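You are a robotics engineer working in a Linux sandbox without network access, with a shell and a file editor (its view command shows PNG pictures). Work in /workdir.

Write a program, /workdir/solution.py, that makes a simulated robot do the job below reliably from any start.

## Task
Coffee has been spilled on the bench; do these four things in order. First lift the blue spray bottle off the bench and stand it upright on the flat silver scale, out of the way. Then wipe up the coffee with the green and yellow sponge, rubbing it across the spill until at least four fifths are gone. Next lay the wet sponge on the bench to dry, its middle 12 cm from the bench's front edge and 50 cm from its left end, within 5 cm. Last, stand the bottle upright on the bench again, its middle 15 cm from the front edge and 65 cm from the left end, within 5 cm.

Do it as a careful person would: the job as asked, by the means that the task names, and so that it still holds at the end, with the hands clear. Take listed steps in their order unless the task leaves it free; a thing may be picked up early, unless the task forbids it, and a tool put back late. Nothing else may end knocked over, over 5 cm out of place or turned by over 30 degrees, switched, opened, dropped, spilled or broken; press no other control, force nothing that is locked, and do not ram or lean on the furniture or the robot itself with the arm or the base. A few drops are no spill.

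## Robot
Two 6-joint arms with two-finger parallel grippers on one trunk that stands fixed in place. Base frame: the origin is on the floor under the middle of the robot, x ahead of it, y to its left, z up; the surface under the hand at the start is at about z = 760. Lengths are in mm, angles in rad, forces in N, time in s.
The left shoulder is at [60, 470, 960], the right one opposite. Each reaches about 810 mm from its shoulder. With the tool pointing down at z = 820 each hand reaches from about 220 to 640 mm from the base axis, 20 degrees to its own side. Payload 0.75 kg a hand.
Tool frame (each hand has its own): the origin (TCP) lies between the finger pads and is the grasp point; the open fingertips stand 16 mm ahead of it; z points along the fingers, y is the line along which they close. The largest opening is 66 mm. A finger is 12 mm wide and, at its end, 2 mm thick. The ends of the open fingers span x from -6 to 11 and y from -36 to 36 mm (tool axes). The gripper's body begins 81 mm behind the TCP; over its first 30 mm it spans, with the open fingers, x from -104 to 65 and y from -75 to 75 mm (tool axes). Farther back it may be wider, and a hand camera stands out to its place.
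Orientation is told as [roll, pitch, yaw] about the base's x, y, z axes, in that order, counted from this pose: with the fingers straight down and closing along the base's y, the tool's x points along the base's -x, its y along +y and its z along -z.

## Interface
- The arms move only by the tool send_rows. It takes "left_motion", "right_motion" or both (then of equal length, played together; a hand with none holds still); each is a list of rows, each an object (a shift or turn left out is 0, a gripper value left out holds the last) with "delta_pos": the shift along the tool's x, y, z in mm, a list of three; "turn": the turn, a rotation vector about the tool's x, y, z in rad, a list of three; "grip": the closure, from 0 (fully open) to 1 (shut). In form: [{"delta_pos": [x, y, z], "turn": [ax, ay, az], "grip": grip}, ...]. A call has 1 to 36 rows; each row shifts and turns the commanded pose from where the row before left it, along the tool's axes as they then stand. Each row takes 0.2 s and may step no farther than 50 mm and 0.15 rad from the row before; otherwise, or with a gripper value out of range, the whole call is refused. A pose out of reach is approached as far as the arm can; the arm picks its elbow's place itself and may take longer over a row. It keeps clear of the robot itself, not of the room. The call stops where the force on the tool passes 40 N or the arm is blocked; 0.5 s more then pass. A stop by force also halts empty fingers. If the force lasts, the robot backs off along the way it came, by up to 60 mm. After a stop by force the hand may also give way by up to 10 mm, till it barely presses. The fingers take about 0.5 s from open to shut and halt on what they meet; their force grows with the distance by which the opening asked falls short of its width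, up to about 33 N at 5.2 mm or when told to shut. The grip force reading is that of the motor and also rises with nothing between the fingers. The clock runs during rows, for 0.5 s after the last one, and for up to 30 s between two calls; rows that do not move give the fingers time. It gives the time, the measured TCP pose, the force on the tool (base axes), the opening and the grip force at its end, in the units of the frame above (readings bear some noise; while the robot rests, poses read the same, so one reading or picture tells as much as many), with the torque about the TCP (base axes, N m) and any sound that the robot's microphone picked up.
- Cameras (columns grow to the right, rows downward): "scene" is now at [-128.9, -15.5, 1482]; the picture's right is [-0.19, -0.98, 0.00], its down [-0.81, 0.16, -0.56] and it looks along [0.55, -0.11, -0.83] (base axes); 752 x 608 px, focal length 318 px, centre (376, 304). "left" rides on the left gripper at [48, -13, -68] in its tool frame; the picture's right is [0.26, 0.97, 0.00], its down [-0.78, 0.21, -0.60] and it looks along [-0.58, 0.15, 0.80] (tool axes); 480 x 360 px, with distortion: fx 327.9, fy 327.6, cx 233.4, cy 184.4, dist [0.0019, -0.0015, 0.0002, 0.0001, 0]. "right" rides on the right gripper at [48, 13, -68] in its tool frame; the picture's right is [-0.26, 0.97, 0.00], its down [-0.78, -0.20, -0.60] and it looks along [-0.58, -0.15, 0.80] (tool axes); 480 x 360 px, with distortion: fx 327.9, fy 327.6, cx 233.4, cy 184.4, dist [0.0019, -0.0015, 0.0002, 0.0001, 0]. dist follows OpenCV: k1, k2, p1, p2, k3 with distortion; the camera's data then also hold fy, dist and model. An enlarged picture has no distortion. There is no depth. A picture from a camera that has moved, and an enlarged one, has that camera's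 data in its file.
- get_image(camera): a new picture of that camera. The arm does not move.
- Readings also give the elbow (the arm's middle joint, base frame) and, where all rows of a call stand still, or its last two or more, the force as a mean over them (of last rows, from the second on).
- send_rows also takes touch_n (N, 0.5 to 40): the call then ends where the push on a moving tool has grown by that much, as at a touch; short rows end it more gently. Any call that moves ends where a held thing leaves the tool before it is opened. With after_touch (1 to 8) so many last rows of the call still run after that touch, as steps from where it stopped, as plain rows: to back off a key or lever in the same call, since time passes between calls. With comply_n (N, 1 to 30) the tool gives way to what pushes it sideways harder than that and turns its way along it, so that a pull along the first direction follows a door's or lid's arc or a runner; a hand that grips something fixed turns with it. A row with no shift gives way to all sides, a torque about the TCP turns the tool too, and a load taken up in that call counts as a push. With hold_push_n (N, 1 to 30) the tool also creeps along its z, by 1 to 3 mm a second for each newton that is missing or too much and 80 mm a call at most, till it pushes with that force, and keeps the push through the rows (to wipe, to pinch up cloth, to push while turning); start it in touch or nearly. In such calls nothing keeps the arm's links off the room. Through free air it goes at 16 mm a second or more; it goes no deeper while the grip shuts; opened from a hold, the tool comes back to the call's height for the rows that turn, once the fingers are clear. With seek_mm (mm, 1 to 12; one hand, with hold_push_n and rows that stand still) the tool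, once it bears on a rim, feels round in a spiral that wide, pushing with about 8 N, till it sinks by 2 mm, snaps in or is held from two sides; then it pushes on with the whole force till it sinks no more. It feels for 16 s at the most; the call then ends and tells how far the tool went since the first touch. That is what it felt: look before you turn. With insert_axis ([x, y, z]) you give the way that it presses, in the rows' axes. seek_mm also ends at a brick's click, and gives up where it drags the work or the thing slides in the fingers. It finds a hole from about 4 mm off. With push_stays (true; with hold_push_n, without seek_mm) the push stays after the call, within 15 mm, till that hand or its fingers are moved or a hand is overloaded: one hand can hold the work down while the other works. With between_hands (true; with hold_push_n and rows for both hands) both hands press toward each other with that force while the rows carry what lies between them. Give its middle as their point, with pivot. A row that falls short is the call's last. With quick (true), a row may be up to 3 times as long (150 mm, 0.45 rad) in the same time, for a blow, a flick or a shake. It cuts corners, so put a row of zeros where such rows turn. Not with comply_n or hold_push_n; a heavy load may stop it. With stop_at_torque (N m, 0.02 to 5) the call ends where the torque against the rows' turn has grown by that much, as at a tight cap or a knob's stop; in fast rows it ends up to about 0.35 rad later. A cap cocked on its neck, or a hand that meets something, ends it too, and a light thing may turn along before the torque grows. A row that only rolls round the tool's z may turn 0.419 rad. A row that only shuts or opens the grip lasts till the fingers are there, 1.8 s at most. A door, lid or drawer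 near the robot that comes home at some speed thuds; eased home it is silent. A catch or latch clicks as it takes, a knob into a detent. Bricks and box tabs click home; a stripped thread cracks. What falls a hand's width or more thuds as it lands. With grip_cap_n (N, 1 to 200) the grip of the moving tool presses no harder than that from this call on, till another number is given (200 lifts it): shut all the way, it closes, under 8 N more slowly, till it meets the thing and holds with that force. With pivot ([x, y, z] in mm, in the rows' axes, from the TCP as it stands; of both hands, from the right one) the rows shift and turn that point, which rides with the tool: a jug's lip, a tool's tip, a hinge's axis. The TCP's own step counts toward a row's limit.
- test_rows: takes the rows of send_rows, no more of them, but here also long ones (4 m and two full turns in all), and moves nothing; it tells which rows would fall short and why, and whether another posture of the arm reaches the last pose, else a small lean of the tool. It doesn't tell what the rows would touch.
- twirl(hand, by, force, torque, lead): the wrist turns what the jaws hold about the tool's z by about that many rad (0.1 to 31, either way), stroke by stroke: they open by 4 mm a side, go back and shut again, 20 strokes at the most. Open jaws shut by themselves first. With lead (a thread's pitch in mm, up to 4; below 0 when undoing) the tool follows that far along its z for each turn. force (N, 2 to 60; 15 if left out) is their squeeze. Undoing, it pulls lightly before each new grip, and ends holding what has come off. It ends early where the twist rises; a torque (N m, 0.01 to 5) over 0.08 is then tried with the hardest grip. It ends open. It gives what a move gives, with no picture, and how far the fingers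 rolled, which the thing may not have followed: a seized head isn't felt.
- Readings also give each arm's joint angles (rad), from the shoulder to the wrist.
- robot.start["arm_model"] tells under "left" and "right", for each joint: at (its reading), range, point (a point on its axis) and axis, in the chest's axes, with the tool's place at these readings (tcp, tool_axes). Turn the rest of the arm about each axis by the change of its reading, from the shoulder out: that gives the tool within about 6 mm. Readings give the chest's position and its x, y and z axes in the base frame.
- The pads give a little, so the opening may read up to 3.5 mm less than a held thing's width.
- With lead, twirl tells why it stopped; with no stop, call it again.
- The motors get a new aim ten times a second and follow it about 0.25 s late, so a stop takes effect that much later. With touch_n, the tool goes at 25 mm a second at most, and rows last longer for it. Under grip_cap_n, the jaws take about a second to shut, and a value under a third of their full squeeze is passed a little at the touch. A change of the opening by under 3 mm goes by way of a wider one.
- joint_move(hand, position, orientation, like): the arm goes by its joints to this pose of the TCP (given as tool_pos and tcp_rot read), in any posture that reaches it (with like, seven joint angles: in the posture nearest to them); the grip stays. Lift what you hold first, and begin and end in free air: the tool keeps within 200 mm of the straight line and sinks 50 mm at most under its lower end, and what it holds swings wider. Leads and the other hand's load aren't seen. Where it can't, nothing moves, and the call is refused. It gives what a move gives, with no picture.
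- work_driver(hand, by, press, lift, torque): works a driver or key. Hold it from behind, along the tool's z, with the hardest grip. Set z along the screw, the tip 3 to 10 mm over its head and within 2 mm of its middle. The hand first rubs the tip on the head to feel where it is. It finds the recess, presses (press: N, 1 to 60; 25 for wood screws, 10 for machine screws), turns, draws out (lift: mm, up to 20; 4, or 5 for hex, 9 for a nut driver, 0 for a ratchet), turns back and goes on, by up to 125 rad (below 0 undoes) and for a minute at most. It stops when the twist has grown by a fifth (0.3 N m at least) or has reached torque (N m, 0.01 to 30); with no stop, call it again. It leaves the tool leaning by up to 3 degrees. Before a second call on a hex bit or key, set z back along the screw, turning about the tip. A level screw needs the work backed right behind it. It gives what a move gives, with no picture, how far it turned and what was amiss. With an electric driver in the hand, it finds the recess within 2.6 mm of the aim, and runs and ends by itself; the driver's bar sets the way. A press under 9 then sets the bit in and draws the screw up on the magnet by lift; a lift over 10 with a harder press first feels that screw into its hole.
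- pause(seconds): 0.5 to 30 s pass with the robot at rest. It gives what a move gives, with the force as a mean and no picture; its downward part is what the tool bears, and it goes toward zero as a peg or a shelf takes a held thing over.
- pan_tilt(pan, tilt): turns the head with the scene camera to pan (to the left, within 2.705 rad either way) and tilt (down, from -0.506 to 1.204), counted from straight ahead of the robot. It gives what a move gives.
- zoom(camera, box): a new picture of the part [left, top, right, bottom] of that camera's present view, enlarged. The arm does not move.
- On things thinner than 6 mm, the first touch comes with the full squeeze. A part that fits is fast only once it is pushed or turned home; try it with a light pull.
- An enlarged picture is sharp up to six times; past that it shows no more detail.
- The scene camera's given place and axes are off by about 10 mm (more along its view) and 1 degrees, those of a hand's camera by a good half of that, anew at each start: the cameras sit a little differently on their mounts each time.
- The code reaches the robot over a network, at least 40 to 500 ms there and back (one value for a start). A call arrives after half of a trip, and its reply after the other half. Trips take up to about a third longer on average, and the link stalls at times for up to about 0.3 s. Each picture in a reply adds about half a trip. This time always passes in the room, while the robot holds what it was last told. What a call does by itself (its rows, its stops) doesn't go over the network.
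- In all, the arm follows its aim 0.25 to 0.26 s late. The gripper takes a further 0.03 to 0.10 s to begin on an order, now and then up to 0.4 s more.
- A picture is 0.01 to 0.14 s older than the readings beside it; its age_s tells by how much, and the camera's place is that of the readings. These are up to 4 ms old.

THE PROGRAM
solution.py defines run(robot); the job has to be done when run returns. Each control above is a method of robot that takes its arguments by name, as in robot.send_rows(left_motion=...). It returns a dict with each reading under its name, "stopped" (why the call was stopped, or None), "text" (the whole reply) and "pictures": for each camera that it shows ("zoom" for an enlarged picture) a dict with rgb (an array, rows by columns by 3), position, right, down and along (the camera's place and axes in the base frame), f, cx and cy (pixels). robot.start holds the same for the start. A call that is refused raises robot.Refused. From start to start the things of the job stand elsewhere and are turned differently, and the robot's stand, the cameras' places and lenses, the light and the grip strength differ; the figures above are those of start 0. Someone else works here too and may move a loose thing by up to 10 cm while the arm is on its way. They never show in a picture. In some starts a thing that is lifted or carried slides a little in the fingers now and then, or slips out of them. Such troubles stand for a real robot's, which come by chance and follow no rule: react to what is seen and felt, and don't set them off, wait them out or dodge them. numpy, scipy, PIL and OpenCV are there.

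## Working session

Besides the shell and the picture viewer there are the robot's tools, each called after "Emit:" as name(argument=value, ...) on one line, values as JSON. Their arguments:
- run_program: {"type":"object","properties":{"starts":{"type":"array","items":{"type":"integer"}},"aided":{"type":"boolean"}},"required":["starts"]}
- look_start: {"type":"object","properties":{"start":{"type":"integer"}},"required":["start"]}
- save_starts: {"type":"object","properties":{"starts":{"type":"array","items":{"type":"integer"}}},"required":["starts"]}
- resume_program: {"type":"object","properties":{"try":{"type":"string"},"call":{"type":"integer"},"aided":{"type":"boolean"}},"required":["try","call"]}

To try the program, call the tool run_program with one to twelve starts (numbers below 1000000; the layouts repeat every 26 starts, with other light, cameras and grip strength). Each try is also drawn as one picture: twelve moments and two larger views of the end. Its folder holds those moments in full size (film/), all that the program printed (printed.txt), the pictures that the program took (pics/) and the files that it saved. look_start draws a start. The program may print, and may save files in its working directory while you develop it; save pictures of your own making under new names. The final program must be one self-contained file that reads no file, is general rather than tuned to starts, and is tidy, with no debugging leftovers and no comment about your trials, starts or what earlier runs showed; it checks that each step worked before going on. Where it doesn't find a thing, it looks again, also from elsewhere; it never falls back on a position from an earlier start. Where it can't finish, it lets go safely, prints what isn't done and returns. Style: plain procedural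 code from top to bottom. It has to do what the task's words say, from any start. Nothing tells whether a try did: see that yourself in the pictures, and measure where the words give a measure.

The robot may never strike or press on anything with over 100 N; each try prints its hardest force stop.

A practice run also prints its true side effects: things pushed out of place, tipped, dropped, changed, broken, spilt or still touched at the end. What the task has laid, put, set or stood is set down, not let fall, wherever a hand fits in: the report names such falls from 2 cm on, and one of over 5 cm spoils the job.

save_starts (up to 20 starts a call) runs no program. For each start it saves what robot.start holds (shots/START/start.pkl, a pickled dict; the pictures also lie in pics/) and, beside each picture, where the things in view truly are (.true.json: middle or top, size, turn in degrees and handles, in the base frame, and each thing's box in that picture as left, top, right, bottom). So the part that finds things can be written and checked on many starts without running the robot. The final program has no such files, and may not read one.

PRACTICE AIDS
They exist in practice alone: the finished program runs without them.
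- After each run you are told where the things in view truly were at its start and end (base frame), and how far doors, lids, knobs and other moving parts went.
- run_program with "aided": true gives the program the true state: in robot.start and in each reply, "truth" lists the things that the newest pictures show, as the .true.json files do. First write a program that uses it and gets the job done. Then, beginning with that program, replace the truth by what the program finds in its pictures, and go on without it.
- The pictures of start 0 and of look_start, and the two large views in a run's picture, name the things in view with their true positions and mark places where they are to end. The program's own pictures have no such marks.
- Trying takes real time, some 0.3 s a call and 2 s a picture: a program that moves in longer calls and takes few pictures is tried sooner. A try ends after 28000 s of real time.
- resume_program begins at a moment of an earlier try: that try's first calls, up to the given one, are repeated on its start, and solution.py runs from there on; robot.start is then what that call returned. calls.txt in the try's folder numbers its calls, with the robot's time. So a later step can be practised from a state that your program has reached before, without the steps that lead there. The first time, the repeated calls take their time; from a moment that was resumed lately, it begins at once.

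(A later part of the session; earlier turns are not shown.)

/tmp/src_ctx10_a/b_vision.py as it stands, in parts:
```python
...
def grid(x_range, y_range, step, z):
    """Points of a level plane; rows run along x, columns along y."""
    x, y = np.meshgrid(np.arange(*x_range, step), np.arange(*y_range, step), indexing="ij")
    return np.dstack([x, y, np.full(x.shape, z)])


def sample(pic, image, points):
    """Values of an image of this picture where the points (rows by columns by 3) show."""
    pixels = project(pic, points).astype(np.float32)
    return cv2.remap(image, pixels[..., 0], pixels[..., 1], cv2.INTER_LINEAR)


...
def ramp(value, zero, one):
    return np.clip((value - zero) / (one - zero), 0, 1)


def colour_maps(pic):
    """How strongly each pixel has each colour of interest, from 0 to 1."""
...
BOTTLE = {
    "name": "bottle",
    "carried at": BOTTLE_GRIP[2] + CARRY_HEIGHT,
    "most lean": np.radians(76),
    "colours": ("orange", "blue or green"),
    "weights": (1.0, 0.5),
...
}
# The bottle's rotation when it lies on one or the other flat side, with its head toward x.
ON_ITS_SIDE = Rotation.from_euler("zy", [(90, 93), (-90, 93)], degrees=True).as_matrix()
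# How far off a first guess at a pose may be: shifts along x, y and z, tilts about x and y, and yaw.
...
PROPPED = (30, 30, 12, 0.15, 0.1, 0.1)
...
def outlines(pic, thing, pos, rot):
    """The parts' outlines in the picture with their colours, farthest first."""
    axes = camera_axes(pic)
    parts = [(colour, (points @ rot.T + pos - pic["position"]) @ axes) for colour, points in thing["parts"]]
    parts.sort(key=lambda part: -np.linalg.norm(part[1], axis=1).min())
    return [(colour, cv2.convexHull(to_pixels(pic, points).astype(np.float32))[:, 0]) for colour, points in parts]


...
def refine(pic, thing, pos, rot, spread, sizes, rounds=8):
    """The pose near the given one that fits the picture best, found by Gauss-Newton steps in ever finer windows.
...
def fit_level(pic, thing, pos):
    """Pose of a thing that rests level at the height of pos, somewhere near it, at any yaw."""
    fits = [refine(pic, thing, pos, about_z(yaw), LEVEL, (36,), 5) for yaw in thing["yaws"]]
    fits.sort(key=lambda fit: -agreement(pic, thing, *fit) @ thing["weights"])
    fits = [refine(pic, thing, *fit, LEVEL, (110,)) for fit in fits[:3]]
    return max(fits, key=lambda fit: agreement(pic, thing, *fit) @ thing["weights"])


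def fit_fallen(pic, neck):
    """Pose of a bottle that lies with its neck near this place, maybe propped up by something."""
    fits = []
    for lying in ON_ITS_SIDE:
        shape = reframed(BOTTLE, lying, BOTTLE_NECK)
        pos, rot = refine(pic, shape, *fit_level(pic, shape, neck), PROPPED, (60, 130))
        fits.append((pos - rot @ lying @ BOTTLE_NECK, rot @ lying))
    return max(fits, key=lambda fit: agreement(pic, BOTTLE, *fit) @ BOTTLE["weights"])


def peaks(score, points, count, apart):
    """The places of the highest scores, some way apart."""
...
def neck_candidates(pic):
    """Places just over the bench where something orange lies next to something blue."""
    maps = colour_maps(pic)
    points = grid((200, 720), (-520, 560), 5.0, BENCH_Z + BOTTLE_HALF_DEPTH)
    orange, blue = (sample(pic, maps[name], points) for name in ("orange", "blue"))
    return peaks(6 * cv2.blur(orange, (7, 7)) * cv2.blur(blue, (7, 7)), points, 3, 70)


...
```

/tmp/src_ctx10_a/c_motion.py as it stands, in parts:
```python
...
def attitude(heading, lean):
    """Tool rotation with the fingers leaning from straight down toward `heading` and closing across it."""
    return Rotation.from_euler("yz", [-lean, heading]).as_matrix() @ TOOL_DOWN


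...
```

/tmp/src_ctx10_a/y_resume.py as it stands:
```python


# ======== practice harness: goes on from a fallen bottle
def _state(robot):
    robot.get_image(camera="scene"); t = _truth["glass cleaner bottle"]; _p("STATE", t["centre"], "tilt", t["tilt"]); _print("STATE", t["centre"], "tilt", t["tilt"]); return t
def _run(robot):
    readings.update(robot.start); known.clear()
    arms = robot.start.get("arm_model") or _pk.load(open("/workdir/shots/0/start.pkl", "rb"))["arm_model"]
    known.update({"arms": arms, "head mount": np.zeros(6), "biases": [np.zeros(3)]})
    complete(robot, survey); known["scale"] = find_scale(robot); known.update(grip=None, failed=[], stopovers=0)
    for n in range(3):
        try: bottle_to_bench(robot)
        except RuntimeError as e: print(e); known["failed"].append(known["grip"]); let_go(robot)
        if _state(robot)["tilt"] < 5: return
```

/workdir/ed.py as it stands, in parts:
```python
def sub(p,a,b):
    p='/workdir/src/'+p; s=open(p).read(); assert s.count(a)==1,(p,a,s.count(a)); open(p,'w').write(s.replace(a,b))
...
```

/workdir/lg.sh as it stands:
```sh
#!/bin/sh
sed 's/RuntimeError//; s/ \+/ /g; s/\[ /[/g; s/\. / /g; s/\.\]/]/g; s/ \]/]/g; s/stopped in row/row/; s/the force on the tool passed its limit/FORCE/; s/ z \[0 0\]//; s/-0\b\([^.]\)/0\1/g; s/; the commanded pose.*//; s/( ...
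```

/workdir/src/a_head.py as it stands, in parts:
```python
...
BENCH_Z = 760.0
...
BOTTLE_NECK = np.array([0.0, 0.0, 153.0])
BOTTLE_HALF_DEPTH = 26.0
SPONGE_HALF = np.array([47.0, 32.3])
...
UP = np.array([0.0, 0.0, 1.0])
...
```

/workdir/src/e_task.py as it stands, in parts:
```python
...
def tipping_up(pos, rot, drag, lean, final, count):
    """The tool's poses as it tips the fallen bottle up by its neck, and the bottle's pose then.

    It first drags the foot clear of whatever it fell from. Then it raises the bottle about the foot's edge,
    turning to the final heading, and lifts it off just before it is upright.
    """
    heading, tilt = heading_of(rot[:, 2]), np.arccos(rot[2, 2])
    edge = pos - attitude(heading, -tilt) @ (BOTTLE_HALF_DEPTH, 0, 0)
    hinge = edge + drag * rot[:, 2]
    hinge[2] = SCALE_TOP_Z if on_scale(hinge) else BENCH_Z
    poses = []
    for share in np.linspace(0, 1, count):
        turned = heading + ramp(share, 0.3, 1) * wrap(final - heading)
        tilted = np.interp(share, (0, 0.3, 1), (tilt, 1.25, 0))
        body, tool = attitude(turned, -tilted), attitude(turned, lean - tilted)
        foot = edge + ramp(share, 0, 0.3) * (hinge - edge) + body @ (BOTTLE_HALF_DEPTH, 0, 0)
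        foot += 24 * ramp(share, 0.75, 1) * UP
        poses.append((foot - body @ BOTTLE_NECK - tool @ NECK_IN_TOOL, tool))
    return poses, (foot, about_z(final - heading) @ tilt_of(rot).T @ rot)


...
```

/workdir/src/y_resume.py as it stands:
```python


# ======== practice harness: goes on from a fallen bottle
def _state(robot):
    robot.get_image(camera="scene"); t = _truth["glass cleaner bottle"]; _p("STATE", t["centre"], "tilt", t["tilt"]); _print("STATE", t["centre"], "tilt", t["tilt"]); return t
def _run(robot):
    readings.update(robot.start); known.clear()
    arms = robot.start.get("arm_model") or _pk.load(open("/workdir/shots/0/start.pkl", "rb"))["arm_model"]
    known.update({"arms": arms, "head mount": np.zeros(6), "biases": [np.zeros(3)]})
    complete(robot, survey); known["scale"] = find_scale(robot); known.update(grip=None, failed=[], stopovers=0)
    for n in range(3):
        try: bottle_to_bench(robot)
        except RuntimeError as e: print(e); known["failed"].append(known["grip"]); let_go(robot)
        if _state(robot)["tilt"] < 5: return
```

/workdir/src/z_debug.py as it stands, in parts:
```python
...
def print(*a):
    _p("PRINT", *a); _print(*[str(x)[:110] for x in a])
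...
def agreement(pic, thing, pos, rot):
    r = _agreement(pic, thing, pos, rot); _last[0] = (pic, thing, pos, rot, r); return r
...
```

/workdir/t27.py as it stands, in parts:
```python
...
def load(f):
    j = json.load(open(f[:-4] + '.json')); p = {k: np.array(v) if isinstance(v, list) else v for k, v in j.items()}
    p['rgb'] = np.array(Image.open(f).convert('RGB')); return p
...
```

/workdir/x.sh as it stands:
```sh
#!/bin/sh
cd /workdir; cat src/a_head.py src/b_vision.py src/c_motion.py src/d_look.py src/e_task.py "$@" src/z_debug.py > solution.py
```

Emit:
run_program(starts=[52,55,62,65,66,54], aided=true)

```text
start 52: the program ran to its end; ended at 150 s after 86 calls; force stops 0; side effects: spray tipped; spray was dropped, not set down; sponge was laid on the spill, not wiped over it; picture: runs/058_start52/film.png
truly, at the start (base frame, mm): glass cleaner bottle middle [436.0, -102.0, 872.0], turned 76.0 degrees; flat digital scale pan top [378.0, -300.0, 778.0], turned -90.0 degrees; bench sponge middle [333.0, 193.0, 776.0]; bench front top [410.0, -450.0, 760.0], turned -90.0 degrees; glass cleaner bottle trigger middle [428.0, -132.0, 940.0], turned to -0.0 degrees (shut 0.0, open 20.0); flat digital scale middle [360.0, -300.0, 769.0], turned -90.0 degrees; pen middle [525.0, 0.0, 765.0], turned -94.0 degrees; ink pad middle [528.0, 210.0, 767.0], turned -90.0 degrees; flat digital scale tare button middle [274.0, -355.0, 779.0], slid to -0.0 (shut 0.0, open 2.0); count key middle [625.0, 81.0, 804.0], slid to -0.0 (shut 0.0, open 4.0); measure key middle [625.0, 27.0, 804.0], slid to -0.0 (shut 0.0, open 4.0); undersize washer middle [519.0, -222.0, 765.0], turned -90.0 degrees; black hex nut middle [520.0, -183.0, 767.0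], turned -70.0 degrees; ink pad lid middle [602.0, 210.0, 765.0], turned to 182.0 degrees (shut 0.0, open 182.0); add to lot key middle [625.0, -27.0, 804.0], slid to -0.0 (shut 0.0, open 4.0); blue dust cloth middle [350.0, 389.0, 764.0], its own corners [[234.0, 493.0, 764.0], [245.0, 276.0, 763.0], [463.0, 287.0, 767.0], [453.0, 502.0, 765.0]], 100% lying open
truly, at the end (base frame, mm): glass cleaner bottle middle [293.0, -143.0, 783.0], turned 88.0 degrees; flat digital scale pan top [378.0, -300.0, 778.0], turned -90.0 degrees; bench sponge middle [333.0, 193.0, 776.0]; bench front top [410.0, -450.0, 760.0], turned -90.0 degrees; blue dust cloth middle [350.0, 389.0, 764.0], its own corners [[234.0, 493.0, 764.0], [245.0, 276.0, 763.0], [463.0, 287.0, 767.0], [453.0, 502.0, 765.0]], 100% lying open; flat digital scale tare button middle [274.0, -355.0, 779.0], slid to -0.0 (shut 0.0, open 2.0); flat digital scale middle [360.0, -300.0, 769.0], turned -90.0 degrees; old yellow lot card middle [528.0, 420.0, 760.0], its own corners [[493.0, 485.0, 760.0], [487.0, 358.0, 760.0], [563.0, 354.0, 760.0], [569.0, 481.0, 760.0]], 100% lying open; red reject tray middle [594.0, -512.0, 774.0], turned -90.0 degrees; green pass tray middle [594.0, -435.0, 774.0], turned -90.0 degrees; glass cleaner bottle trigger middle [224.0, -171.0, 778.0], turned to -0.0 degrees (shut 0.0, open 20.0)
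truly, parts that move: glass cleaner bottle trigger turns from 0 (shut) to 20 (open) degrees: -0 at the start, -0 to -0 on the way, -0 at the end; flat digital scale tare button slides from 0 (shut) to 2 (open) mm: -0 at the start, -0 to -0 on the way, -0 at the end; count key slides from 0 (shut) to 4 (open) mm: -0 at the start, -0 to -0 on the way, -0 at the end; measure key slides from 0 (shut) to 4 (open) mm: -0 at the start, -0 to -0 on the way, -0 at the end; ink pad lid turns from 0 (shut) to 182 (open) degrees: 182 at the start, 182 to 182 on the way, 182 at the end; add to lot key slides from 0 (shut) to 4 (open) mm: -0 at the start, -0 to -0 on the way, -0 at the end; clear lot key slides from 0 (shut) to 4 (open) mm: -0 at the start, -0 to -0 on the way, -0 at the end; top lamp switch turns from -22 (shut) to 22 (open) degrees: 22 at the start, 22 to 22 on the way, 22 at the end
fell [293.0, -143.0, 783.0] 95; the right arm fell short of its aim
the right arm fell short of its aim
the right arm fell short of its aim
the right arm fell short of its aim
FAILED [293.0, -143.0, 783.0] 95;

start 55: the program ran to its end; ended at 213 s after 102 calls; force stops 1, the hardest at 49 N; side effects: spray tipped; spray was dropped, not set down; sponge was laid on the spill, not wiped over it; glass cleaner bottle was let fall 10 cm into its place; picture: runs/058_start55/film.png
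truly, at the start (base frame, mm): glass cleaner bottle middle [403.0, 18.0, 872.0], turned -83.0 degrees; flat digital scale pan top [378.0, -200.0, 778.0], turned -90.0 degrees; bench sponge middle [374.0, 219.0, 776.0]; bench front top [410.0, -350.0, 760.0], turned -90.0 degrees; glass cleaner bottle trigger middle [399.0, 49.0, 940.0], turned to -0.0 degrees (shut 0.0, open 20.0); flat digital scale middle [360.0, -200.0, 769.0], turned -90.0 degrees; flat digital scale tare button middle [274.0, -255.0, 779.0], slid to -0.0 (shut 0.0, open 2.0); undersize washer middle [519.0, -122.0, 765.0], turned -90.0 degrees; black hex nut middle [520.0, -83.0, 767.0], turned -70.0 degrees; blue goods tray middle [540.0, -80.0, 771.0], turned -90.0 degrees; ink pad middle [528.0, 310.0, 767.0], turned -90.0 degrees; large washer middle [560.0, -120.0, 765.0], turned -90.0 degrees; long hex bolt middle [560.0, -40.0, 769.0], turned 10.0 degrees; pen middle [525.0, 100.0, 765.0], turned -94.0 degrees; count key middle [625.0, 181.0, 804.0], slid to -0.0 (shut 0.0, open 4.0); measure key middle [625.0, 127.0, 804.0], slid to -0.0 (shut 0.0, open 4.0)
truly, at the end (base frame, mm): glass cleaner bottle middle [387.0, 76.0, 801.0], turned -89.0 degrees; flat digital scale pan top [378.0, -200.0, 778.0], turned -90.0 degrees; bench sponge middle [382.0, 271.0, 776.0]; bench front top [410.0, -350.0, 760.0], turned -90.0 degrees; blue dust cloth middle [350.0, 489.0, 764.0], its own corners [[234.0, 593.0, 764.0], [245.0, 376.0, 763.0], [463.0, 387.0, 767.0], [453.0, 602.0, 765.0]], 100% lying open; flat digital scale tare button middle [274.0, -255.0, 779.0], slid to -0.0 (shut 0.0, open 2.0); old yellow lot card middle [528.0, 520.0, 760.0], its own corners [[493.0, 585.0,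 760.0], [487.0, 458.0, 760.0], [563.0, 454.0, 760.0], [569.0, 581.0, 760.0]], 100% lying open; ink pad middle [528.0, 310.0, 767.0], turned -90.0 degrees; red reject tray middle [594.0, -412.0, 774.0], turned -90.0 degrees; flat digital scale middle [360.0, -200.0, 769.0], turned -90.0 degrees; glass cleaner bottle trigger middle [386.0, 146.0, 777.0], turned to -0.0 degrees (shut 0.0, open 20.0); white lot card middle [620.0, 480.0, 760.0], turned -86.0 degrees; green pass tray middle [594.0, -335.0, 774.0], turned -90.0 degrees; ink pad lid middle [602.0, 310.0, 765.0], turned to 182.0 degrees (shut 0.0, open 182.0)
truly, parts that move: glass cleaner bottle trigger turns from 0 (shut) to 20 (open) degrees: -0 at the start, -0 to -0 on the way, -0 at the end; flat digital scale tare button slides from 0 (shut) to 2 (open) mm: -0 at the start, -0 to -0 on the way, -0 at the end; count key slides from 0 (shut) to 4 (open) mm: -0 at the start, -0 to -0 on the way, -0 at the end; measure key slides from 0 (shut) to 4 (open) mm: -0 at the start, -0 to -0 on the way, -0 at the end; clear lot key slides from 0 (shut) to 4 (open) mm: -0 at the start, -0 to -0 on the way, -0 at the end; ink pad lid turns from 0 (shut) to 182 (open) degrees: 182 at the start, 182 to 182 on the way, 182 at the end; add to lot key slides from 0 (shut) to 4 (open) mm: -0 at the start, -0 to -0 on the way, -0 at the end; top lamp switch turns from -22 (shut) to 22 (open) degrees: 22 at the start, 22 to 22 on the way, 22 at the end
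fell [389.0, 82.0, 802.0] 85; the left arm was stopped: stopped in row 4 (left hand): the force on the tool passed its limit at 49 N (the re
the bottle is not where it was seen
the bottle is not where it was seen
the bottle is not where it was seen
FAILED [387.0, 76.0, 801.0] 85;

start 62: the program ran to its end; ended at 119 s after 95 calls; force stops 0; side effects: spray tipped; sponge was laid on the spill, not wiped over it; picture: runs/058_start62/film.png
truly, at the start (base frame, mm): glass cleaner bottle middle [479.0, 15.0, 872.0], turned -6.0 degrees; flat digital scale pan top [428.0, -150.0, 778.0], turned -90.0 degrees; bench sponge middle [493.0, 204.0, 776.0]; bench front top [460.0, -300.0, 760.0], turned -90.0 degrees; glass cleaner bottle trigger middle [448.0, 18.0, 940.0], turned to -0.0 degrees (shut 0.0, open 20.0); flat digital scale tare button middle [324.0, -205.0, 779.0], slid to -0.0 (shut 0.0, open 2.0); flat digital scale middle [410.0, -150.0, 769.0], turned -90.0 degrees; undersize washer middle [569.0, -72.0, 765.0], turned -90.0 degrees; black hex nut middle [570.0, -33.0, 767.0], turned -70.0 degrees; thin hex bolt middle [566.0, 8.0, 768.0], turned -12.0 degrees; blue goods tray middle [590.0, -30.0, 771.0], turned -90.0 degrees; large washer middle [610.0, -70.0, 765.0], turned -90.0 degrees; long hex bolt middle [610.0, 10.0, 769.0], turned 10.0 degrees; pen middle [575.0, 150.0, 765.0], turned -94.0 degrees; grey console cable middle [685.0, -84.0, 765.0]; clear lot key middle [675.0, 69.0, 804.0], slid to -0.0 (shut 0.0, open 4.0)
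truly, at the end (base frame, mm): glass cleaner bottle middle [616.0, 4.0, 799.0], turned -121.0 degrees; flat digital scale pan top [428.0, -150.0, 778.0], turned -90.0 degrees; bench sponge middle [493.0, 204.0, 776.0]; bench front top [460.0, -300.0, 760.0], turned -90.0 degrees; blue dust cloth middle [400.0, 539.0, 764.0], its own corners [[284.0, 643.0, 764.0], [295.0, 426.0, 763.0], [513.0, 437.0, 767.0], [503.0, 652.0, 765.0]], 100% lying open; ink pad middle [578.0, 360.0, 767.0], turned -90.0 degrees; flat digital scale tare button middle [324.0, -205.0, 779.0], slid to -0.0 (shut 0.0, open 2.0); old yellow lot card middle [578.0, 570.0, 760.0], its own corners [[543.0, 635.0, 760.0], [537.0, 509.0, 760.0], [613.0, 505.0, 760.0], [619.0, 631.0, 760.0]], 100% lying open
truly, parts that move: glass cleaner bottle trigger turns from 0 (shut) to 20 (open) degrees: -0 at the start, -0 to -0 on the way, -0 at the end; flat digital scale tare button slides from 0 (shut) to 2 (open) mm: -0 at the start, -0 to -0 on the way, -0 at the end; clear lot key slides from 0 (shut) to 4 (open) mm: -0 at the start, -0 to -0 on the way, -0 at the end; add to lot key slides from 0 (shut) to 4 (open) mm: -0 at the start, -0 to -0 on the way, -0 at the end; measure key slides from 0 (shut) to 4 (open) mm: -0 at the start, -0 to -0 on the way, -0 at the end; field knob turns from -35 (shut) to 35 (open) degrees: -35 at the start, -35 to -35 on the way, -35 at the end; top lamp switch turns from -22 (shut) to 22 (open) degrees: 22 at the start, 22 to 22 on the way, 22 at the end
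fell [616.0, 4.0, 799.0] 97; neither arm reaches the fallen bottle
neither arm reaches the fallen bottle
neither arm reaches the fallen bottle
neither arm reaches the fallen bottle
FAILED [616.0, 4.0, 799.0] 97;

start 65: the program ran to its end; ended at 304 s after 142 calls; force stops 0; side effects: spray tipped; spray is still touched; spray was dropped, not set down; sponge was laid on the spill, not wiped over it; glass cleaner bottle was let fall 8 cm into its place; picture: runs/058_start65/film.png
truly, at the start (base frame, mm): glass cleaner bottle middle [434.0, 36.0, 872.0], turned -68.0 degrees; flat digital scale pan top [378.0, -150.0, 778.0], turned -90.0 degrees; bench sponge middle [363.0, 206.0, 776.0]; bench front top [410.0, -300.0, 760.0], turned -90.0 degrees; glass cleaner bottle trigger middle [422.0, 64.0, 940.0], turned to -0.0 degrees (shut 0.0, open 20.0); flat digital scale middle [360.0, -150.0, 769.0], turned -90.0 degrees; flat digital scale tare button middle [274.0, -205.0, 779.0], slid to -0.0 (shut 0.0, open 2.0); black hex nut middle [520.0, -33.0, 767.0], turned -70.0 degrees; undersize washer middle [519.0, -72.0, 765.0], turned -90.0 degrees; thin hex bolt middle [516.0, 8.0, 768.0], turned -12.0 degrees; blue goods tray middle [540.0, -30.0, 771.0], turned -90.0 degrees; large washer middle [560.0, -70.0, 765.0], turned -90.0 degrees; long hex bolt middle [560.0, 10.0, 769.0], turned 10.0 degrees; pen middle [525.0, 150.0, 765.0], turned -94.0 degrees; grey console cable middle [635.0, -85.0, 765.0]; add to lot key middle [625.0, 123.0, 804.0], slid to -0.0 (shut 0.0, open 4.0)
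truly, at the end (base frame, mm): glass cleaner bottle middle [268.0, 13.0, 816.0], turned -105.0 degrees; flat digital scale pan top [378.0, -150.0, 778.0], turned -90.0 degrees; bench sponge middle [363.0, 206.0, 776.0]; bench front top [410.0, -300.0, 760.0], turned -90.0 degrees; blue dust cloth middle [350.0, 539.0, 764.0], its own corners [[234.0, 643.0, 764.0], [245.0, 426.0, 763.0], [463.0, 437.0, 767.0], [453.0, 652.0, 765.0]], 100% lying open; ink pad middle [528.0, 360.0, 767.0], turned -90.0 degrees; old yellow lot card middle [528.0, 570.0, 760.0], its own corners [[494.0, 635.0, 760.0], [487.0, 508.0, 760.0], [563.0, 504.0, 760.0], [569.0, 631.0, 760.0]], 100% lying open; flat digital scale tare button middle [274.0, -205.0, 779.0], slid to -0.0 (shut 0.0, open 2.0); ink pad lid middle [602.0, 360.0, 765.0], turned to 182.0 degrees (shut 0.0, open 182.0); red reject tray middle [594.0, -362.0, 774.0], turned -90.0 degrees; white lot card middle [620.0, 530.0, 760.0], turned -86.0 degrees
truly, parts that move: glass cleaner bottle trigger turns from 0 (shut) to 20 (open) degrees: -0 at the start, -0 to -0 on the way, -0 at the end; flat digital scale tare button slides from 0 (shut) to 2 (open) mm: -0 at the start, -0 to -0 on the way, -0 at the end; add to lot key slides from 0 (shut) to 4 (open) mm: -0 at the start, -0 to -0 on the way, -0 at the end; ink pad lid turns from 0 (shut) to 182 (open) degrees: 182 at the start, 182 to 182 on the way, 182 at the end; measure key slides from 0 (shut) to 4 (open) mm: -0 at the start, -0 to -0 on the way, -0 at the end; count key slides from 0 (shut) to 4 (open) mm: -0 at the start, -0 to -0 on the way, -0 at the end; clear lot key slides from 0 (shut) to 4 (open) mm: -0 at the start, -0 to -0 on the way, -0 at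 the end; top lamp switch turns from -22 (shut) to 22 (open) degrees: 22 at the start, 22 to 22 on the way, 22 at the end
fell [274.0, 8.0, 815.0] 73; the bottle is not where it was seen
the bottle is not where it was seen
the bottle is not where it was seen
the right arm fell short of its aim
FAILED [268.0, 13.0, 816.0] 73;

start 66: the program ran to its end; ended at 86 s after 65 calls; force stops 0; side effects: spray tipped; spray was dropped, not set down; sponge was laid on the spill, not wiped over it; glass cleaner bottle was let fall 8 cm into its place; picture: runs/058_start66/film.png
truly, at the start (base frame, mm): glass cleaner bottle middle [412.0, -82.0, 872.0], turned -91.0 degrees; flat digital scale pan top [378.0, -250.0, 778.0], turned -90.0 degrees; bench sponge middle [353.0, 99.0, 776.0]; bench front top [410.0, -400.0, 760.0], turned -90.0 degrees; glass cleaner bottle trigger middle [413.0, -51.0, 940.0], turned to -0.0 degrees (shut 0.0, open 20.0); flat digital scale middle [360.0, -250.0, 769.0], turned -90.0 degrees; flat digital scale tare button middle [274.0, -305.0, 779.0], slid to -0.0 (shut 0.0, open 2.0); black hex nut middle [520.0, -133.0, 767.0], turned -70.0 degrees; undersize washer middle [519.0, -172.0, 765.0], turned -90.0 degrees; pen middle [525.0, 50.0, 765.0], turned -94.0 degrees; blue goods tray middle [540.0, -130.0, 771.0], turned -90.0 degrees; large washer middle [560.0, -170.0, 765.0], turned -90.0 degrees; ink pad middle [528.0, 260.0, 767.0], turned -90.0 degrees; count key middle [625.0, 131.0, 804.0], slid to -0.0 (shut 0.0, open 4.0); measure key middle [625.0, 77.0, 804.0], slid to -0.0 (shut 0.0, open 4.0)
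truly, at the end (base frame, mm): glass cleaner bottle middle [567.0, -108.0, 799.0], turned -106.0 degrees; flat digital scale pan top [378.0, -250.0, 778.0], turned -90.0 degrees; bench sponge middle [353.0, 99.0, 776.0]; bench front top [410.0, -400.0, 760.0], turned -90.0 degrees; blue dust cloth middle [350.0, 439.0, 764.0], its own corners [[234.0, 543.0, 764.0], [245.0, 326.0, 763.0], [463.0, 337.0, 767.0], [453.0, 552.0, 765.0]], 100% lying open; flat digital scale tare button middle [274.0, -305.0, 779.0], slid to -0.0 (shut 0.0, open 2.0); old yellow lot card middle [528.0, 470.0, 760.0], its own corners [[493.0, 535.0, 760.0], [487.0, 408.0, 760.0], [563.0, 404.0, 760.0], [569.0, 531.0, 760.0]], 100% lying open; flat digital scale middle [360.0, -250.0, 769.0], turned -90.0 degrees; red reject tray middle [594.0, -462.0, 774.0], turned -90.0 degrees; ink pad middle [528.0, 260.0, 767.0], turned -90.0 degrees; green pass tray middle [594.0, -385.0, 774.0], turned -90.0 degrees; white lot card middle [620.0, 430.0, 760.0], turned -86.0 degrees
truly, parts that move: glass cleaner bottle trigger turns from 0 (shut) to 20 (open) degrees: -0 at the start, -0 to -0 on the way, -0 at the end; flat digital scale tare button slides from 0 (shut) to 2 (open) mm: -0 at the start, -0 to -0 on the way, -0 at the end; count key slides from 0 (shut) to 4 (open) mm: -0 at the start, -0 to -0 on the way, -0 at the end; measure key slides from 0 (shut) to 4 (open) mm: -0 at the start, -0 to -0 on the way, -0 at the end; clear lot key slides from 0 (shut) to 4 (open) mm: -0 at the start, -0 to -0 on the way, -0 at the end; add to lot key slides from 0 (shut) to 4 (open) mm: -0 at the start, -0 to -0 on the way, -0 at the end; field knob turns from -35 (shut) to 35 (open) degrees: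 -35 at the start, -35 to -35 on the way, -35 at the end
fell [567.0, -108.0, 799.0] 97; neither arm reaches the fallen bottle
neither arm reaches the fallen bottle
neither arm reaches the fallen bottle
neither arm reaches the fallen bottle
FAILED [567.0, -108.0, 799.0] 97;

start 54: the program ran to its end; ended at 553 s after 345 calls; force stops 0; side effects: spray tipped; spray was dropped, not set down; sponge was laid on the spill, not wiped over it; glass cleaner bottle was let fall 9 cm into its place; picture: runs/058_start54/film.png
truly, at the start (base frame, mm): glass cleaner bottle middle [440.0, 117.0, 872.0], turned -71.0 degrees; flat digital scale pan top [378.0, -100.0, 778.0], turned -90.0 degrees; bench sponge middle [348.0, 229.0, 776.0]; bench front top [410.0, -250.0, 760.0], turned -90.0 degrees; glass cleaner bottle trigger middle [430.0, 146.0, 940.0], turned to -0.0 degrees (shut 0.0, open 20.0); flat digital scale middle [360.0, -100.0, 769.0], turned -90.0 degrees; flat digital scale tare button middle [274.0, -155.0, 779.0], slid to -0.0 (shut 0.0, open 2.0); black hex nut middle [520.0, 17.0, 767.0], turned -70.0 degrees; undersize washer middle [519.0, -22.0, 765.0], turned -90.0 degrees; thin hex bolt middle [516.0, 58.0, 768.0], turned -12.0 degrees; blue goods tray middle [540.0, 20.0, 771.0], turned -90.0 degrees; large washer middle [560.0, -20.0, 765.0], turned -90.0 degrees; long hex bolt middle [560.0, 60.0, 769.0], turned 10.0 degrees; ink pad middle [528.0, 410.0, 767.0], turned -90.0 degrees; blue dust cloth middle [350.0, 589.0, 764.0], its own corners [[234.0, 693.0, 764.0], [245.0, 476.0, 763.0], [463.0, 487.0, 767.0], [453.0, 702.0, 765.0]], 100% lying open; clear lot key middle [625.0, 119.0, 804.0], slid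 to -0.0 (shut 0.0, open 4.0)
truly, at the end (base frame, mm): glass cleaner bottle middle [407.0, -80.0, 826.0], turned 94.0 degrees; flat digital scale pan top [378.0, -100.0, 778.0], turned -90.0 degrees; bench sponge middle [348.0, 229.0, 776.0]; bench front top [410.0, -250.0, 760.0], turned -90.0 degrees; blue dust cloth middle [350.0, 589.0, 764.0], its own corners [[234.0, 693.0, 764.0], [245.0, 476.0, 763.0], [463.0, 487.0, 767.0], [453.0, 702.0, 765.0]], 100% lying open; ink pad middle [528.0, 410.0, 767.0], turned -90.0 degrees; old yellow lot card middle [528.0, 620.0, 760.0], its own corners [[493.0, 685.0, 760.0], [487.0, 559.0, 760.0], [563.0, 555.0, 760.0], [569.0, 681.0, 760.0]], 100% lying open; glass cleaner bottle trigger middle [412.0, -147.0, 857.0], turned to -0.0 degrees (shut 0.0, open 20.0); ink pad lid middle [602.0, 410.0, 765.0], turned to 182.0 degrees (shut 0.0, open 182.0)
truly, parts that move: glass cleaner bottle trigger turns from 0 (shut) to 20 (open) degrees: -0 at the start, -0 to -0 on the way, -0 at the end; flat digital scale tare button slides from 0 (shut) to 2 (open) mm: -0 at the start, -0 to -0 on the way, -0 at the end; clear lot key slides from 0 (shut) to 4 (open) mm: -0 at the start, -0 to -0 on the way, -0 at the end; ink pad lid turns from 0 (shut) to 182 (open) degrees: 182 at the start, 182 to 182 on the way, 182 at the end; count key slides from 0 (shut) to 4 (open) mm: -0 at the start, -0 to -0 on the way, -0 at the end; measure key slides from 0 (shut) to 4 (open) mm: -0 at the start, -0 to -0 on the way, -0 at the end; top lamp switch turns from -22 (shut) to 22 (open) degrees: 22 at the start, 22 to 22 on the way, 22 at the end; add to lot key slides from 0 (shut) to 4 (open) mm: -0 at the start, -0 to -0 on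 the way, -0 at the end
fell [508.0, -65.0, 802.0] 100; fell [363.0, -24.0, 890.0] 0; fell [407.0, -80.0, 826.0] 90; the bottle is not where it was seen
the bottle is not where it was seen
the bottle is not where it was seen
the bottle is not where it was seen
FAILED [407.0, -80.0, 826.0] 90;
```

```bash
cd /workdir && ./lg.sh 058_start52 | grep -A14 "STATE fell" | cut -c1-160 | head -22; ./lg.sh 058_start65 | grep -A3 "DROP" | cut -c1-160; ./lg.sh 058_start65 | grep -A10 "STATE fell" | cut -c1-160 | head -12; python3 - <<'E'
import cv2, numpy as np, glob, pickle
ims=[]
for f in sorted(glob.glob('runs/058_*/fallen*.pkl')):
    d=pickle.load(open(f,'rb')); im=cv2.resize(d['close']['rgb'][:,:,::-1],(330,330),interpolation=cv2.INTER_AREA); cv2.putText(im,f[9:-4],(4,20),0,0.6,(0,255,255),2); ims.append(im); print(f,d['calls'])
while len(ims)%4: ims.append(0*ims[0])
cv2.imwrite('/tmp/a.png', np.vstack([np.hstack(ims[i:i+4]) for i in range(0,len(ims),4)]))
E
```

```text
[54.2 c34] STATE fell {'name': 'glass cleaner bottle', 'centre': [293.0, -143.0, 783.0], 'size': [99.0, 52.0, 225.0], 'yaw': 88.0, 'tilt': 95, 'foot_top_z': [74
[54.2 c37] scale_outline -> ([360 -300 778], 0.00, 0.88) 
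[54.2 c37] scale_outline -> ([360.5 -299.5 778], 0.00, 0.89) 
[54.2 c44] find_bottle -> ([403.8 -141 789.5], <yaw -92.2 z [-57.2 2.3]>) fit5 q [71 65] err [-1.9 -2 1.2] tilt 95
[54.2 c44] plan_raising -> (right, 40, 1.13, 2.09) 
[70.8 c46] move RAISED ('the right arm fell short of its aim') 
[70.8 c46] PRINT the right arm fell short of its aim
[71.8 c47] set_grip -> 65.80 [284.1 -256.8 1055.2] 0.2
[78.7 c48] move r at [313.1 -500.4 1066.2] err [3.1 -0.4 -3.8] rot 1.5 w 400 F [-8 2 -6] op 65.8
[78.7 c48] let_go 
[78.7 c49] scale_outline -> ([360 -300 778], 0.00, 0.88) 
[78.7 c49] scale_outline -> ([360.5 -299.5 778], 0.00, 0.89) 
[78.7 c56] find_bottle -> ([403.8 -140.6 789.5], <yaw -92.0 z [-57.2 2.1]>) fit6 q [71 65] err [-1.8 -1.9 1.1] tilt 95
[78.7 c56] plan_raising -> (right, 40, 1.40, 2.09) 
[92.8 c58] move RAISED ('the right arm fell short of its aim') 
[102.3 c58] DROP at [394 -52.3 1029.8] edge -65.0
[102.3 c58] move RAISED ('dropped') 
[103.7 c59] set_grip -> 65.90 [393.2 -53.8 1029.4] 0.1
[104.9 c60] move r at [391.4 -56 1043.6] err [-1.8 -2.2 -6.4] rot 0.6 w 473 F [-2 1 -10] op 65.9
[111.4 c63] STATE fell {'name': 'glass cleaner bottle', 'centre': [274.0, 8.0, 815.0], 'size': [99.0, 52.0, 225.0], 'yaw': -103.0, 'tilt': 73, 'foot_top_z': [75
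[111.4 c66] scale_outline -> ([360 -150 778], 0.00, 1.10) 
[111.4 c66] scale_outline -> ([358 -149.5 778], 0.00, 1.09) 
[111.4 c72] find_bottle -> ([408 -34.7 774.3], <yaw 73.8 z [-54.9 16]>) fit11 q [81 61] err [28.7 -3.1 -32.9] tilt 73
[111.4 c72] plan_raising -> (right, 85, 1.61, 2.09) 
[132.3 c74] move r at [302.8 -105 1044.1] err [0 -1.5 -5.9] rot 1.8 w 531 F [-10 -16 -8] op 65.9
[136.5 c75] move r at [357.9 -16.7 899.2] err [-0.1 3.4 0.1] rot 0.6 w 566 F [-15 -22 -2] op 65.9
[136.5 c76] measure RAISED ('the bottle is not where it was seen') fit12 q [56 75] 
[136.5 c76] PRINT the bottle is not where it was seen
[139.1 c77] set_grip -> 65.90 [358.1 -15.9 899.4] 0.0
[141.2 c78] move r at [363.3 -18.6 960.4] err [0.2 -1.2 -0.9] rot 0.2 w 585 F [-19 -26 -8] op 65.9
runs/058_start52/fallen0.pkl 36
runs/058_start54/fallen0.pkl 37
runs/058_start54/fallen2.pkl 197
runs/058_start55/fallen0.pkl 36
runs/058_start62/fallen0.pkl 65
runs/058_start65/fallen0.pkl 65
runs/058_start66/fallen0.pkl 35
```

View /tmp/a.png

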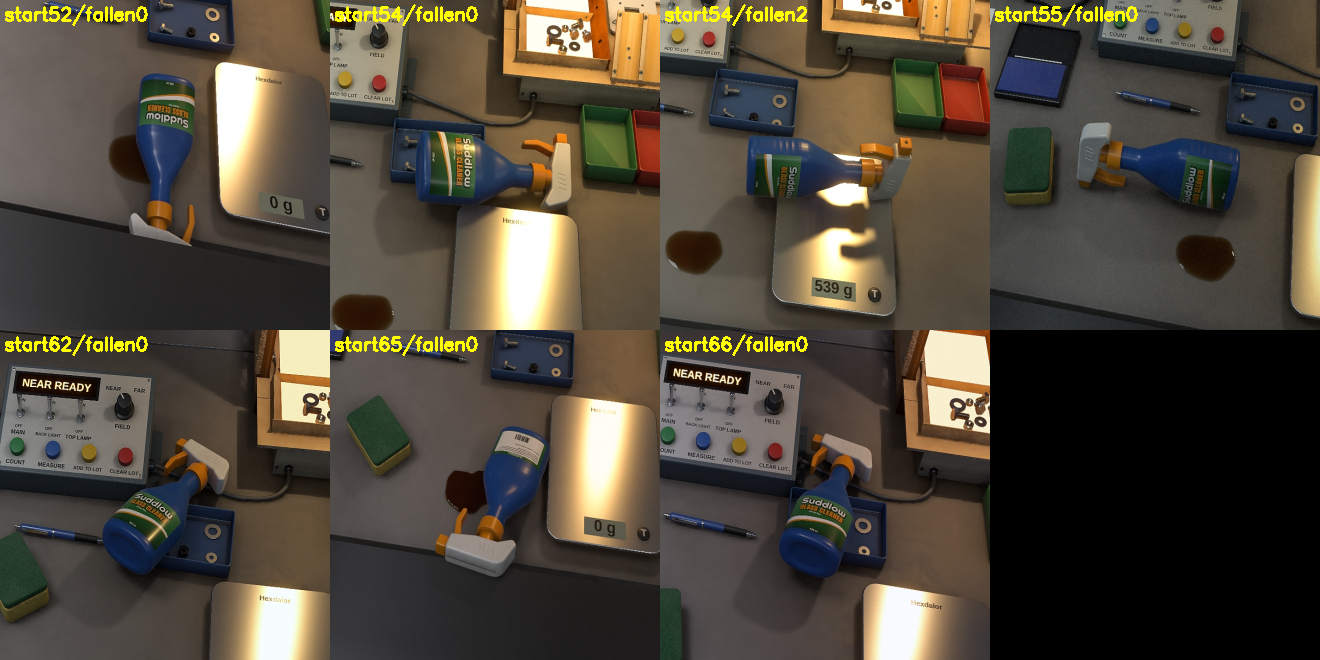

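```bash
cd /workdir && python3 - <<'E'
from ed import *
sub('b_vision.py', '''# The bottle's rotation when it lies on one or the other flat side, with its head toward x.
ON_ITS_SIDE = Rotation.from_euler("zy", [(90, 93), (-90, 93)], degrees=True).as_matrix()''', '''# The bottle's rotation when it lies on each of its four sides, with its head toward x.
ON_ITS_SIDE = Rotation.from_euler("zy", [(90, 93), (-90, 93), (0, 85), (180, 90)], degrees=True).as_matrix()''')
sub('b_vision.py', '''        pos, rot = refine(pic, shape, *fit_level(pic, shape, neck), PROPPED, (60, 130))
''', '''        height = BENCH_Z + 3 - min(points[:, 2].min() for _, points in shape["parts"])
        pos, rot = refine(pic, shape, *fit_level(pic, shape, np.r_[neck[:2], height]), PROPPED, (60, 130))
''')
sub('b_vision.py', 'BENCH_Z + BOTTLE_HALF_DEPTH)', 'BENCH_Z + BOTTLE_HALF.mean())')
sub('a_head.py', 'BOTTLE_HALF_DEPTH = 26.0', 'BOTTLE_HALF = np.array([41.0, 26.0])')
sub('e_task.py', '''    edge = pos - attitude(heading, -tilt) @ (BOTTLE_HALF_DEPTH, 0, 0)
''', '''    across = attitude(heading, -tilt)[:, 0]
    half = np.linalg.norm(BOTTLE_HALF * (across @ rot)[:2])
    edge = pos - half * across
''')
sub('e_task.py', '''        foot = edge + ramp(share, 0, 0.3) * (hinge - edge) + body @ (BOTTLE_HALF_DEPTH, 0, 0)
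        foot += 24 * ramp(share, 0.75, 1) * UP
''', '''        foot = edge + ramp(share, 0, 0.3) * (hinge - edge) + half * body[:, 0] + 24 * ramp(share, 0.75, 1) * UP
''')
E
python3 t53.py 'runs/0[45][58]_*/fallen*.pkl'
```

```text
045_start52 [[485.0, 10.0]] neck [492.6  -0.3 782.2] err [-2.4 -2.5  2.5] tilt 94/95 [79. 81.] 2.3s [[57.0, 9.0], [0.0, 0.0], [0.0, 0.0], [0.0, 0.0]]
045_start56 [[605.0, -200.0]] neck [ 594.2 -198.3  783.4] err [  9.1  -0.4 -10.4] tilt 95/96 [83. 54.] 2.5s [[43.0, 43.0], [0.0, 0.0], [0.0, 0.0], [0.0, 0.0]]
045_start59 [[305.0, -115.0], [395.0, 20.0]] neck [ 300.2 -108.2  813.4] err [-49.2 -58.6  13.9] tilt 86/91 [51. 64.] 2.5s [[20.0, 44.0], [1.0, 62.0], [0.0, 0.0], [0.0, 0.0]]
045_start61 [[245.0, -15.0], [300.0, 125.0], [320.0, 30.0]] neck [237.3 -17.3 813.8] err [-34.7 -64.   14.9] tilt 78/95 [22. 60.] 2.4s [[11.0, 62.0], [0.0, 0.0], [0.0, 0.0], [0.0, 0.0]]
045_start62 [[355.0, 160.0], [385.0, 70.0]] neck [361.  148.3 785.1] err [-5.7 -2.3  4.8] tilt 92/95 [78. 78.] 2.1s [[6.0, 62.0], [0.0, 0.0], [0.0, 0.0], [0.0, 0.0]]
045_start64 [[500.0, 15.0]] neck [502.7   2.  784.5] err [-5.3 -0.1  3.8] tilt 93/94 [86. 85.] 2.5s [[51.0, 62.0], [0.0, 0.0], [0.0, 0.0], [0.0, 0.0]]
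045_start65 [[280.0, 45.0], [370.0, 175.0]] neck [282.9  35.5 801.1] err [-47.9 -55.3   7.2] tilt 81/85 [ 9. 65.] 2.1s [[25.0, 41.0], [0.0, 0.0], [0.0, 0.0], [15.0, 50.0]]
058_start52 [[300.0, -100.0], [235.0, -130.0]] neck [293.7 -86.3 801.3] err [38.2 39.6 22.5] tilt 84/95 [53. 42.] 2.8s [[21.0, 59.0], [0.0, 0.0], [0.0, 0.0], [0.0, 0.0]]Traceback (most recent call last):
  File "/workdir/t53.py", line 8, in <module>
    pos, rot = fit_fallen(close, c[0]); t0 = time.time() - t0
                                 ~^^^
IndexError: list index out of range
```

View /tmp/a.png

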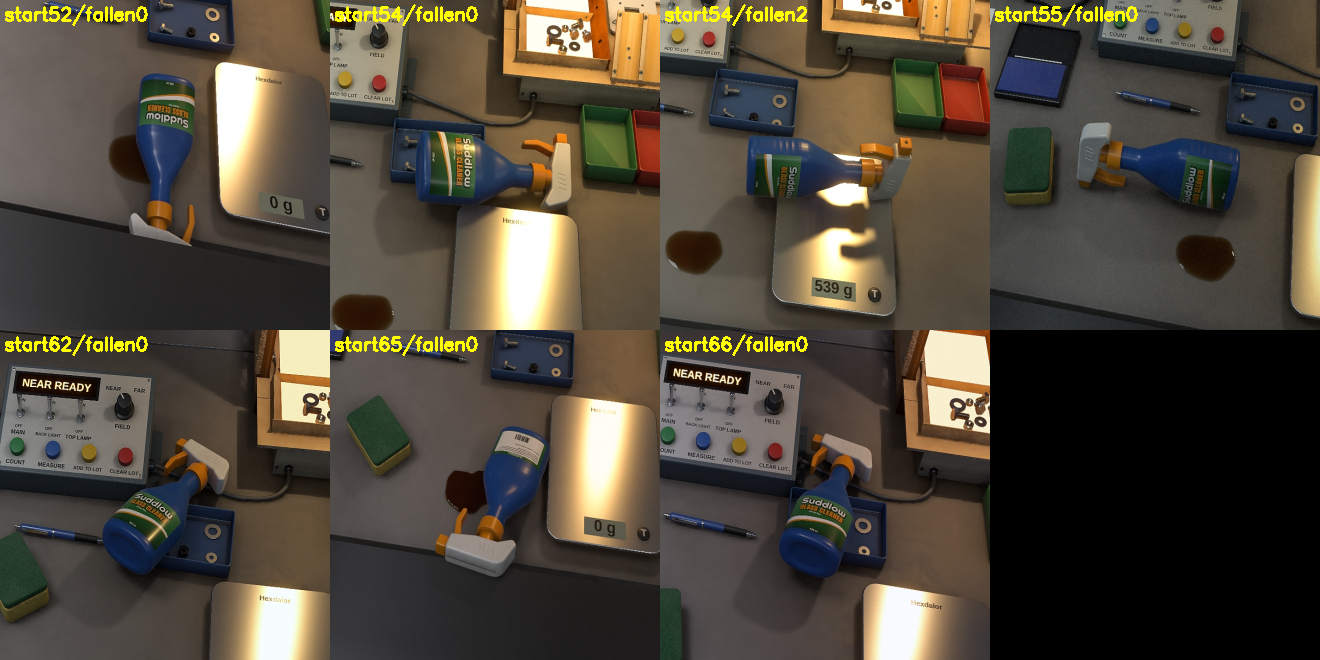

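```bash
cd /workdir && cat > t53.py <<'E'
from t27 import *
ims = []
for f in sorted(glob.glob(sys.argv[1])):
    d = pickle.load(open(f, 'rb')); pic, close, t = d['pic'], d['close'], d['truth']['glass cleaner bottle']
    pic.pop('colours', 0); close.pop('colours', 0)
    c = neck_candidates(pic)
    fits = [fit_fallen(close, p) for p in c]
    if not fits: print(f, 'none'); continue
    pos, rot = max(fits, key=lambda fit: agreement(close, BOTTLE, *fit) @ BOTTLE['weights'])
    print(f[5:-4], [np.round(100 * agreement(close, BOTTLE, *fit)).tolist() for fit in fits], 'neck', pos + rot @ BOTTLE_NECK, 'err', pos + rot @ (8.5, 0, 112.5) - t['centre'], f"tilt {np.degrees(np.arccos(rot[2, 2])):.0f}/{t['tilt']} nozzle z {rot[2, 0]:.1f}")
    im = np.ascontiguousarray(close['rgb'][:, :, ::-1])
    for _, o in outlines(close, BOTTLE, pos, rot): cv2.polylines(im, [np.round(o * 16).astype(np.int32)], True, (255, 0, 255), 1, cv2.LINE_AA, 4)
    ims.append(cv2.resize(im, (300, 300), interpolation=cv2.INTER_AREA))
while len(ims) % 4: ims.append(0 * ims[0])
cv2.imwrite('/tmp/a.png', np.vstack([np.hstack(ims[i:i + 4]) for i in range(0, len(ims), 4)]))
E
python3 t53.py 'runs/0[45][58]_*/fallen*.pkl'
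```

```text
045_start52/fallen [[79.0, 81.0]] neck [492.6  -0.3 782.2] err [-2.4 -2.5  2.5] tilt 94/95 nozzle z -0.0
045_start56/fallen [[83.0, 54.0]] neck [ 594.2 -198.3  783.4] err [  9.1  -0.4 -10.4] tilt 95/96 nozzle z 0.1
045_start59/fallen [[51.0, 64.0], [77.0, 72.0]] neck [406.2   8.2 783.7] err [ 3.3 -3.1 -3.2] tilt 91/91 nozzle z 0.1
045_start61/fallen [[22.0, 60.0], [80.0, 73.0], [80.0, 73.0]] neck [305.5 113.8 784.2] err [-2.7 -1.1  3.3] tilt 92/95 nozzle z -0.0
045_start62/fallen [[78.0, 78.0], [78.0, 78.0]] neck [361.7 148.5 784. ] err [-5.  -2.1  3.7] tilt 92/95 nozzle z 0.0
045_start64/fallen [[86.0, 85.0]] neck [502.7   2.  784.5] err [-5.3 -0.1  3.8] tilt 93/94 nozzle z -0.0
045_start65/fallen [[9.0, 65.0], [79.0, 81.0]] neck [369.1 163.3 788.2] err [  8.5   0.1 -10.9] tilt 86/85 nozzle z -0.0
058_start52/fallen0 [[53.0, 42.0], [72.0, 66.0]] neck [ 251.  -135.   782.9] err [-1.9 -2.1  1.7] tilt 93/95 nozzle z -0.0
runs/058_start54/fallen0.pkl none
runs/058_start54/fallen2.pkl none
058_start55/fallen0 [[76.0, 84.0], [55.0, 82.0]] neck [384.1 119.3 815.2] err [-2.9 -2.   0.3] tilt 84/85 nozzle z -1.0
058_start62/fallen0 [[86.0, 77.0]] neck [654.  -26.3 784.6] err [  8.3  -1.5 -11.6] tilt 94/97 nozzle z -0.0
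058_start65/fallen0 [[81.0, 62.0]] neck [261.3   7.9 785.2] err [ 28.5  -3.2 -32.8] tilt 86/73 nozzle z -0.0
058_start66/fallen0 [[79.0, 76.0]] neck [ 613.4 -128.1  782.9] err [ 10.2  -0.5 -12. ] tilt 96/97 nozzle z -0.0
```

```bash
cd /workdir && cat > t56.py <<'E'
from t27 import *
for f in sorted(glob.glob('runs/0[45][58]_*/fallen*.pkl')):
    d = pickle.load(open(f, 'rb')); pic, close, t = d['pic'], d['close'], d['truth']['glass cleaner bottle']
    pic.pop('colours', 0); maps = colour_maps(pic)
    points = grid((200, 720), (-520, 560), 5.0, BENCH_Z + 33)
    orange, blue = (sample(pic, maps[name], points) for name in ("orange", "blue"))
    out = []
    for a, b in ((7, 7), (7, 15), (7, 21)):
        s = 6 * cv2.blur(orange, (a, a)) * cv2.blur(blue, (b, b))
        out.append([(int(np.linalg.norm(p[:2] - t['centre'][:2])), round(float(s[np.unravel_index(np.linalg.norm(points - p, axis=2).argmin(), s.shape)]), 2)) for p in peaks(4 * s, points, 3, 70)])
    print(f[5:-4], *out, sep=' | ')
E
python3 t56.py
```

```text
045_start52/fallen | [(49, 0.37)] | [(52, 0.34)] | [(52, 0.39)]
045_start56/fallen | [(60, 0.13)] | [(57, 0.08), (16, 0.05)] | [(69, 0.11), (34, 0.1), (73, 0.03)]
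045_start59/fallen | [(118, 0.41), (44, 0.31), (49, 0.07)] | [(108, 0.42), (47, 0.3), (54, 0.14)] | [(108, 0.36), (52, 0.34), (59, 0.16)]
045_start61/fallen | [(103, 0.32), (50, 0.32), (50, 0.12)] | [(55, 0.28), (72, 0.27), (50, 0.15)] | [(55, 0.27), (72, 0.27), (50, 0.15)]
045_start62/fallen | [(50, 0.51), (47, 0.1), (95, 0.09)] | [(55, 0.35), (51, 0.11), (95, 0.04)] | [(55, 0.33), (51, 0.11), (91, 0.03)]
045_start64/fallen | [(53, 0.73)] | [(54, 0.52)] | [(59, 0.52)]
045_start65/fallen | [(109, 0.43), (54, 0.39)] | [(60, 0.3), (102, 0.26)] | [(71, 0.3), (102, 0.19)]
058_start52/fallen0 | [(43, 0.64), (53, 0.26), (57, 0.07)] | [(53, 0.78), (58, 0.26), (62, 0.13)] | [(53, 0.84), (63, 0.25), (62, 0.12)]
058_start54/fallen0 | [(33, 0.08)] | [(34, 0.1), (43, 0.06), (59, 0.03)] | [(66, 0.13), (48, 0.08), (73, 0.04)]
058_start54/fallen2 | [(45, 0.04)] | [(45, 0.05)] | [(60, 0.06)]
058_start55/fallen0 | [(55, 0.53), (47, 0.12)] | [(58, 0.35), (47, 0.14)] | [(58, 0.33), (57, 0.15), (99, 0.03)]
058_start62/fallen0 | [(58, 0.32), (12, 0.04)] | [(54, 0.32), (17, 0.09)] | [(59, 0.31), (34, 0.11)]
058_start65/fallen0 | [(30, 0.61)] | [(38, 0.86), (34, 0.14)] | [(42, 0.93), (34, 0.25)]
058_start66/fallen0 | [(62, 0.24), (20, 0.05)] | [(58, 0.22), (16, 0.09)] | [(59, 0.24), (32, 0.13)]
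```

```bash
cd /workdir && python3 - <<'E'
from ed import *
sub('b_vision.py', 'peaks(6 * cv2.blur(orange, (7, 7)) * cv2.blur(blue, (7, 7)), points, 3, 70)', 'peaks(24 * cv2.blur(orange, (7, 7)) * cv2.blur(blue, (15, 15)), points, 3, 70)')
E
python3 t53.py 'runs/058_*/fallen*.pkl'; ./build.sh && cat src/y_resume.py >> solution.py
```

```text
058_start52/fallen0 [[58.0, 69.0], [71.0, 66.0], [44.0, 48.0]] neck [ 251.2 -135.1  782.8] err [-1.7 -2.3  1.6] tilt 93/95 nozzle z -0.0
058_start54/fallen0 [[83.0, 49.0], [21.0, 41.0], [83.0, 49.0]] neck [ 514.1 -105.   788.2] err [ 10.9   1.  -11.1] tilt 93/100 nozzle z 0.1
058_start54/fallen2 [[82.0, 49.0]] neck [ 417.4 -123.   809.4] err [ 10.   -2.1 -10.5] tilt 87/90 nozzle z 1.0
058_start55/fallen0 [[75.0, 84.0], [56.0, 82.0]] neck [383.7 119.3 815.6] err [-3.2 -2.   0.7] tilt 84/85 nozzle z -1.0
058_start62/fallen0 [[87.0, 77.0], [86.0, 77.0]] neck [653.8 -26.  784.8] err [  8.2  -1.3 -11.3] tilt 95/97 nozzle z -0.0
058_start65/fallen0 [[81.0, 62.0], [82.0, 62.0]] neck [261.2   7.9 785.2] err [ 28.4  -3.2 -32.9] tilt 86/73 nozzle z -0.0
058_start66/fallen0 [[79.0, 76.0], [80.0, 76.0]] neck [ 612.3 -128.   783.9] err [  9.1  -0.4 -11. ] tilt 96/97 nozzle z -0.0
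```

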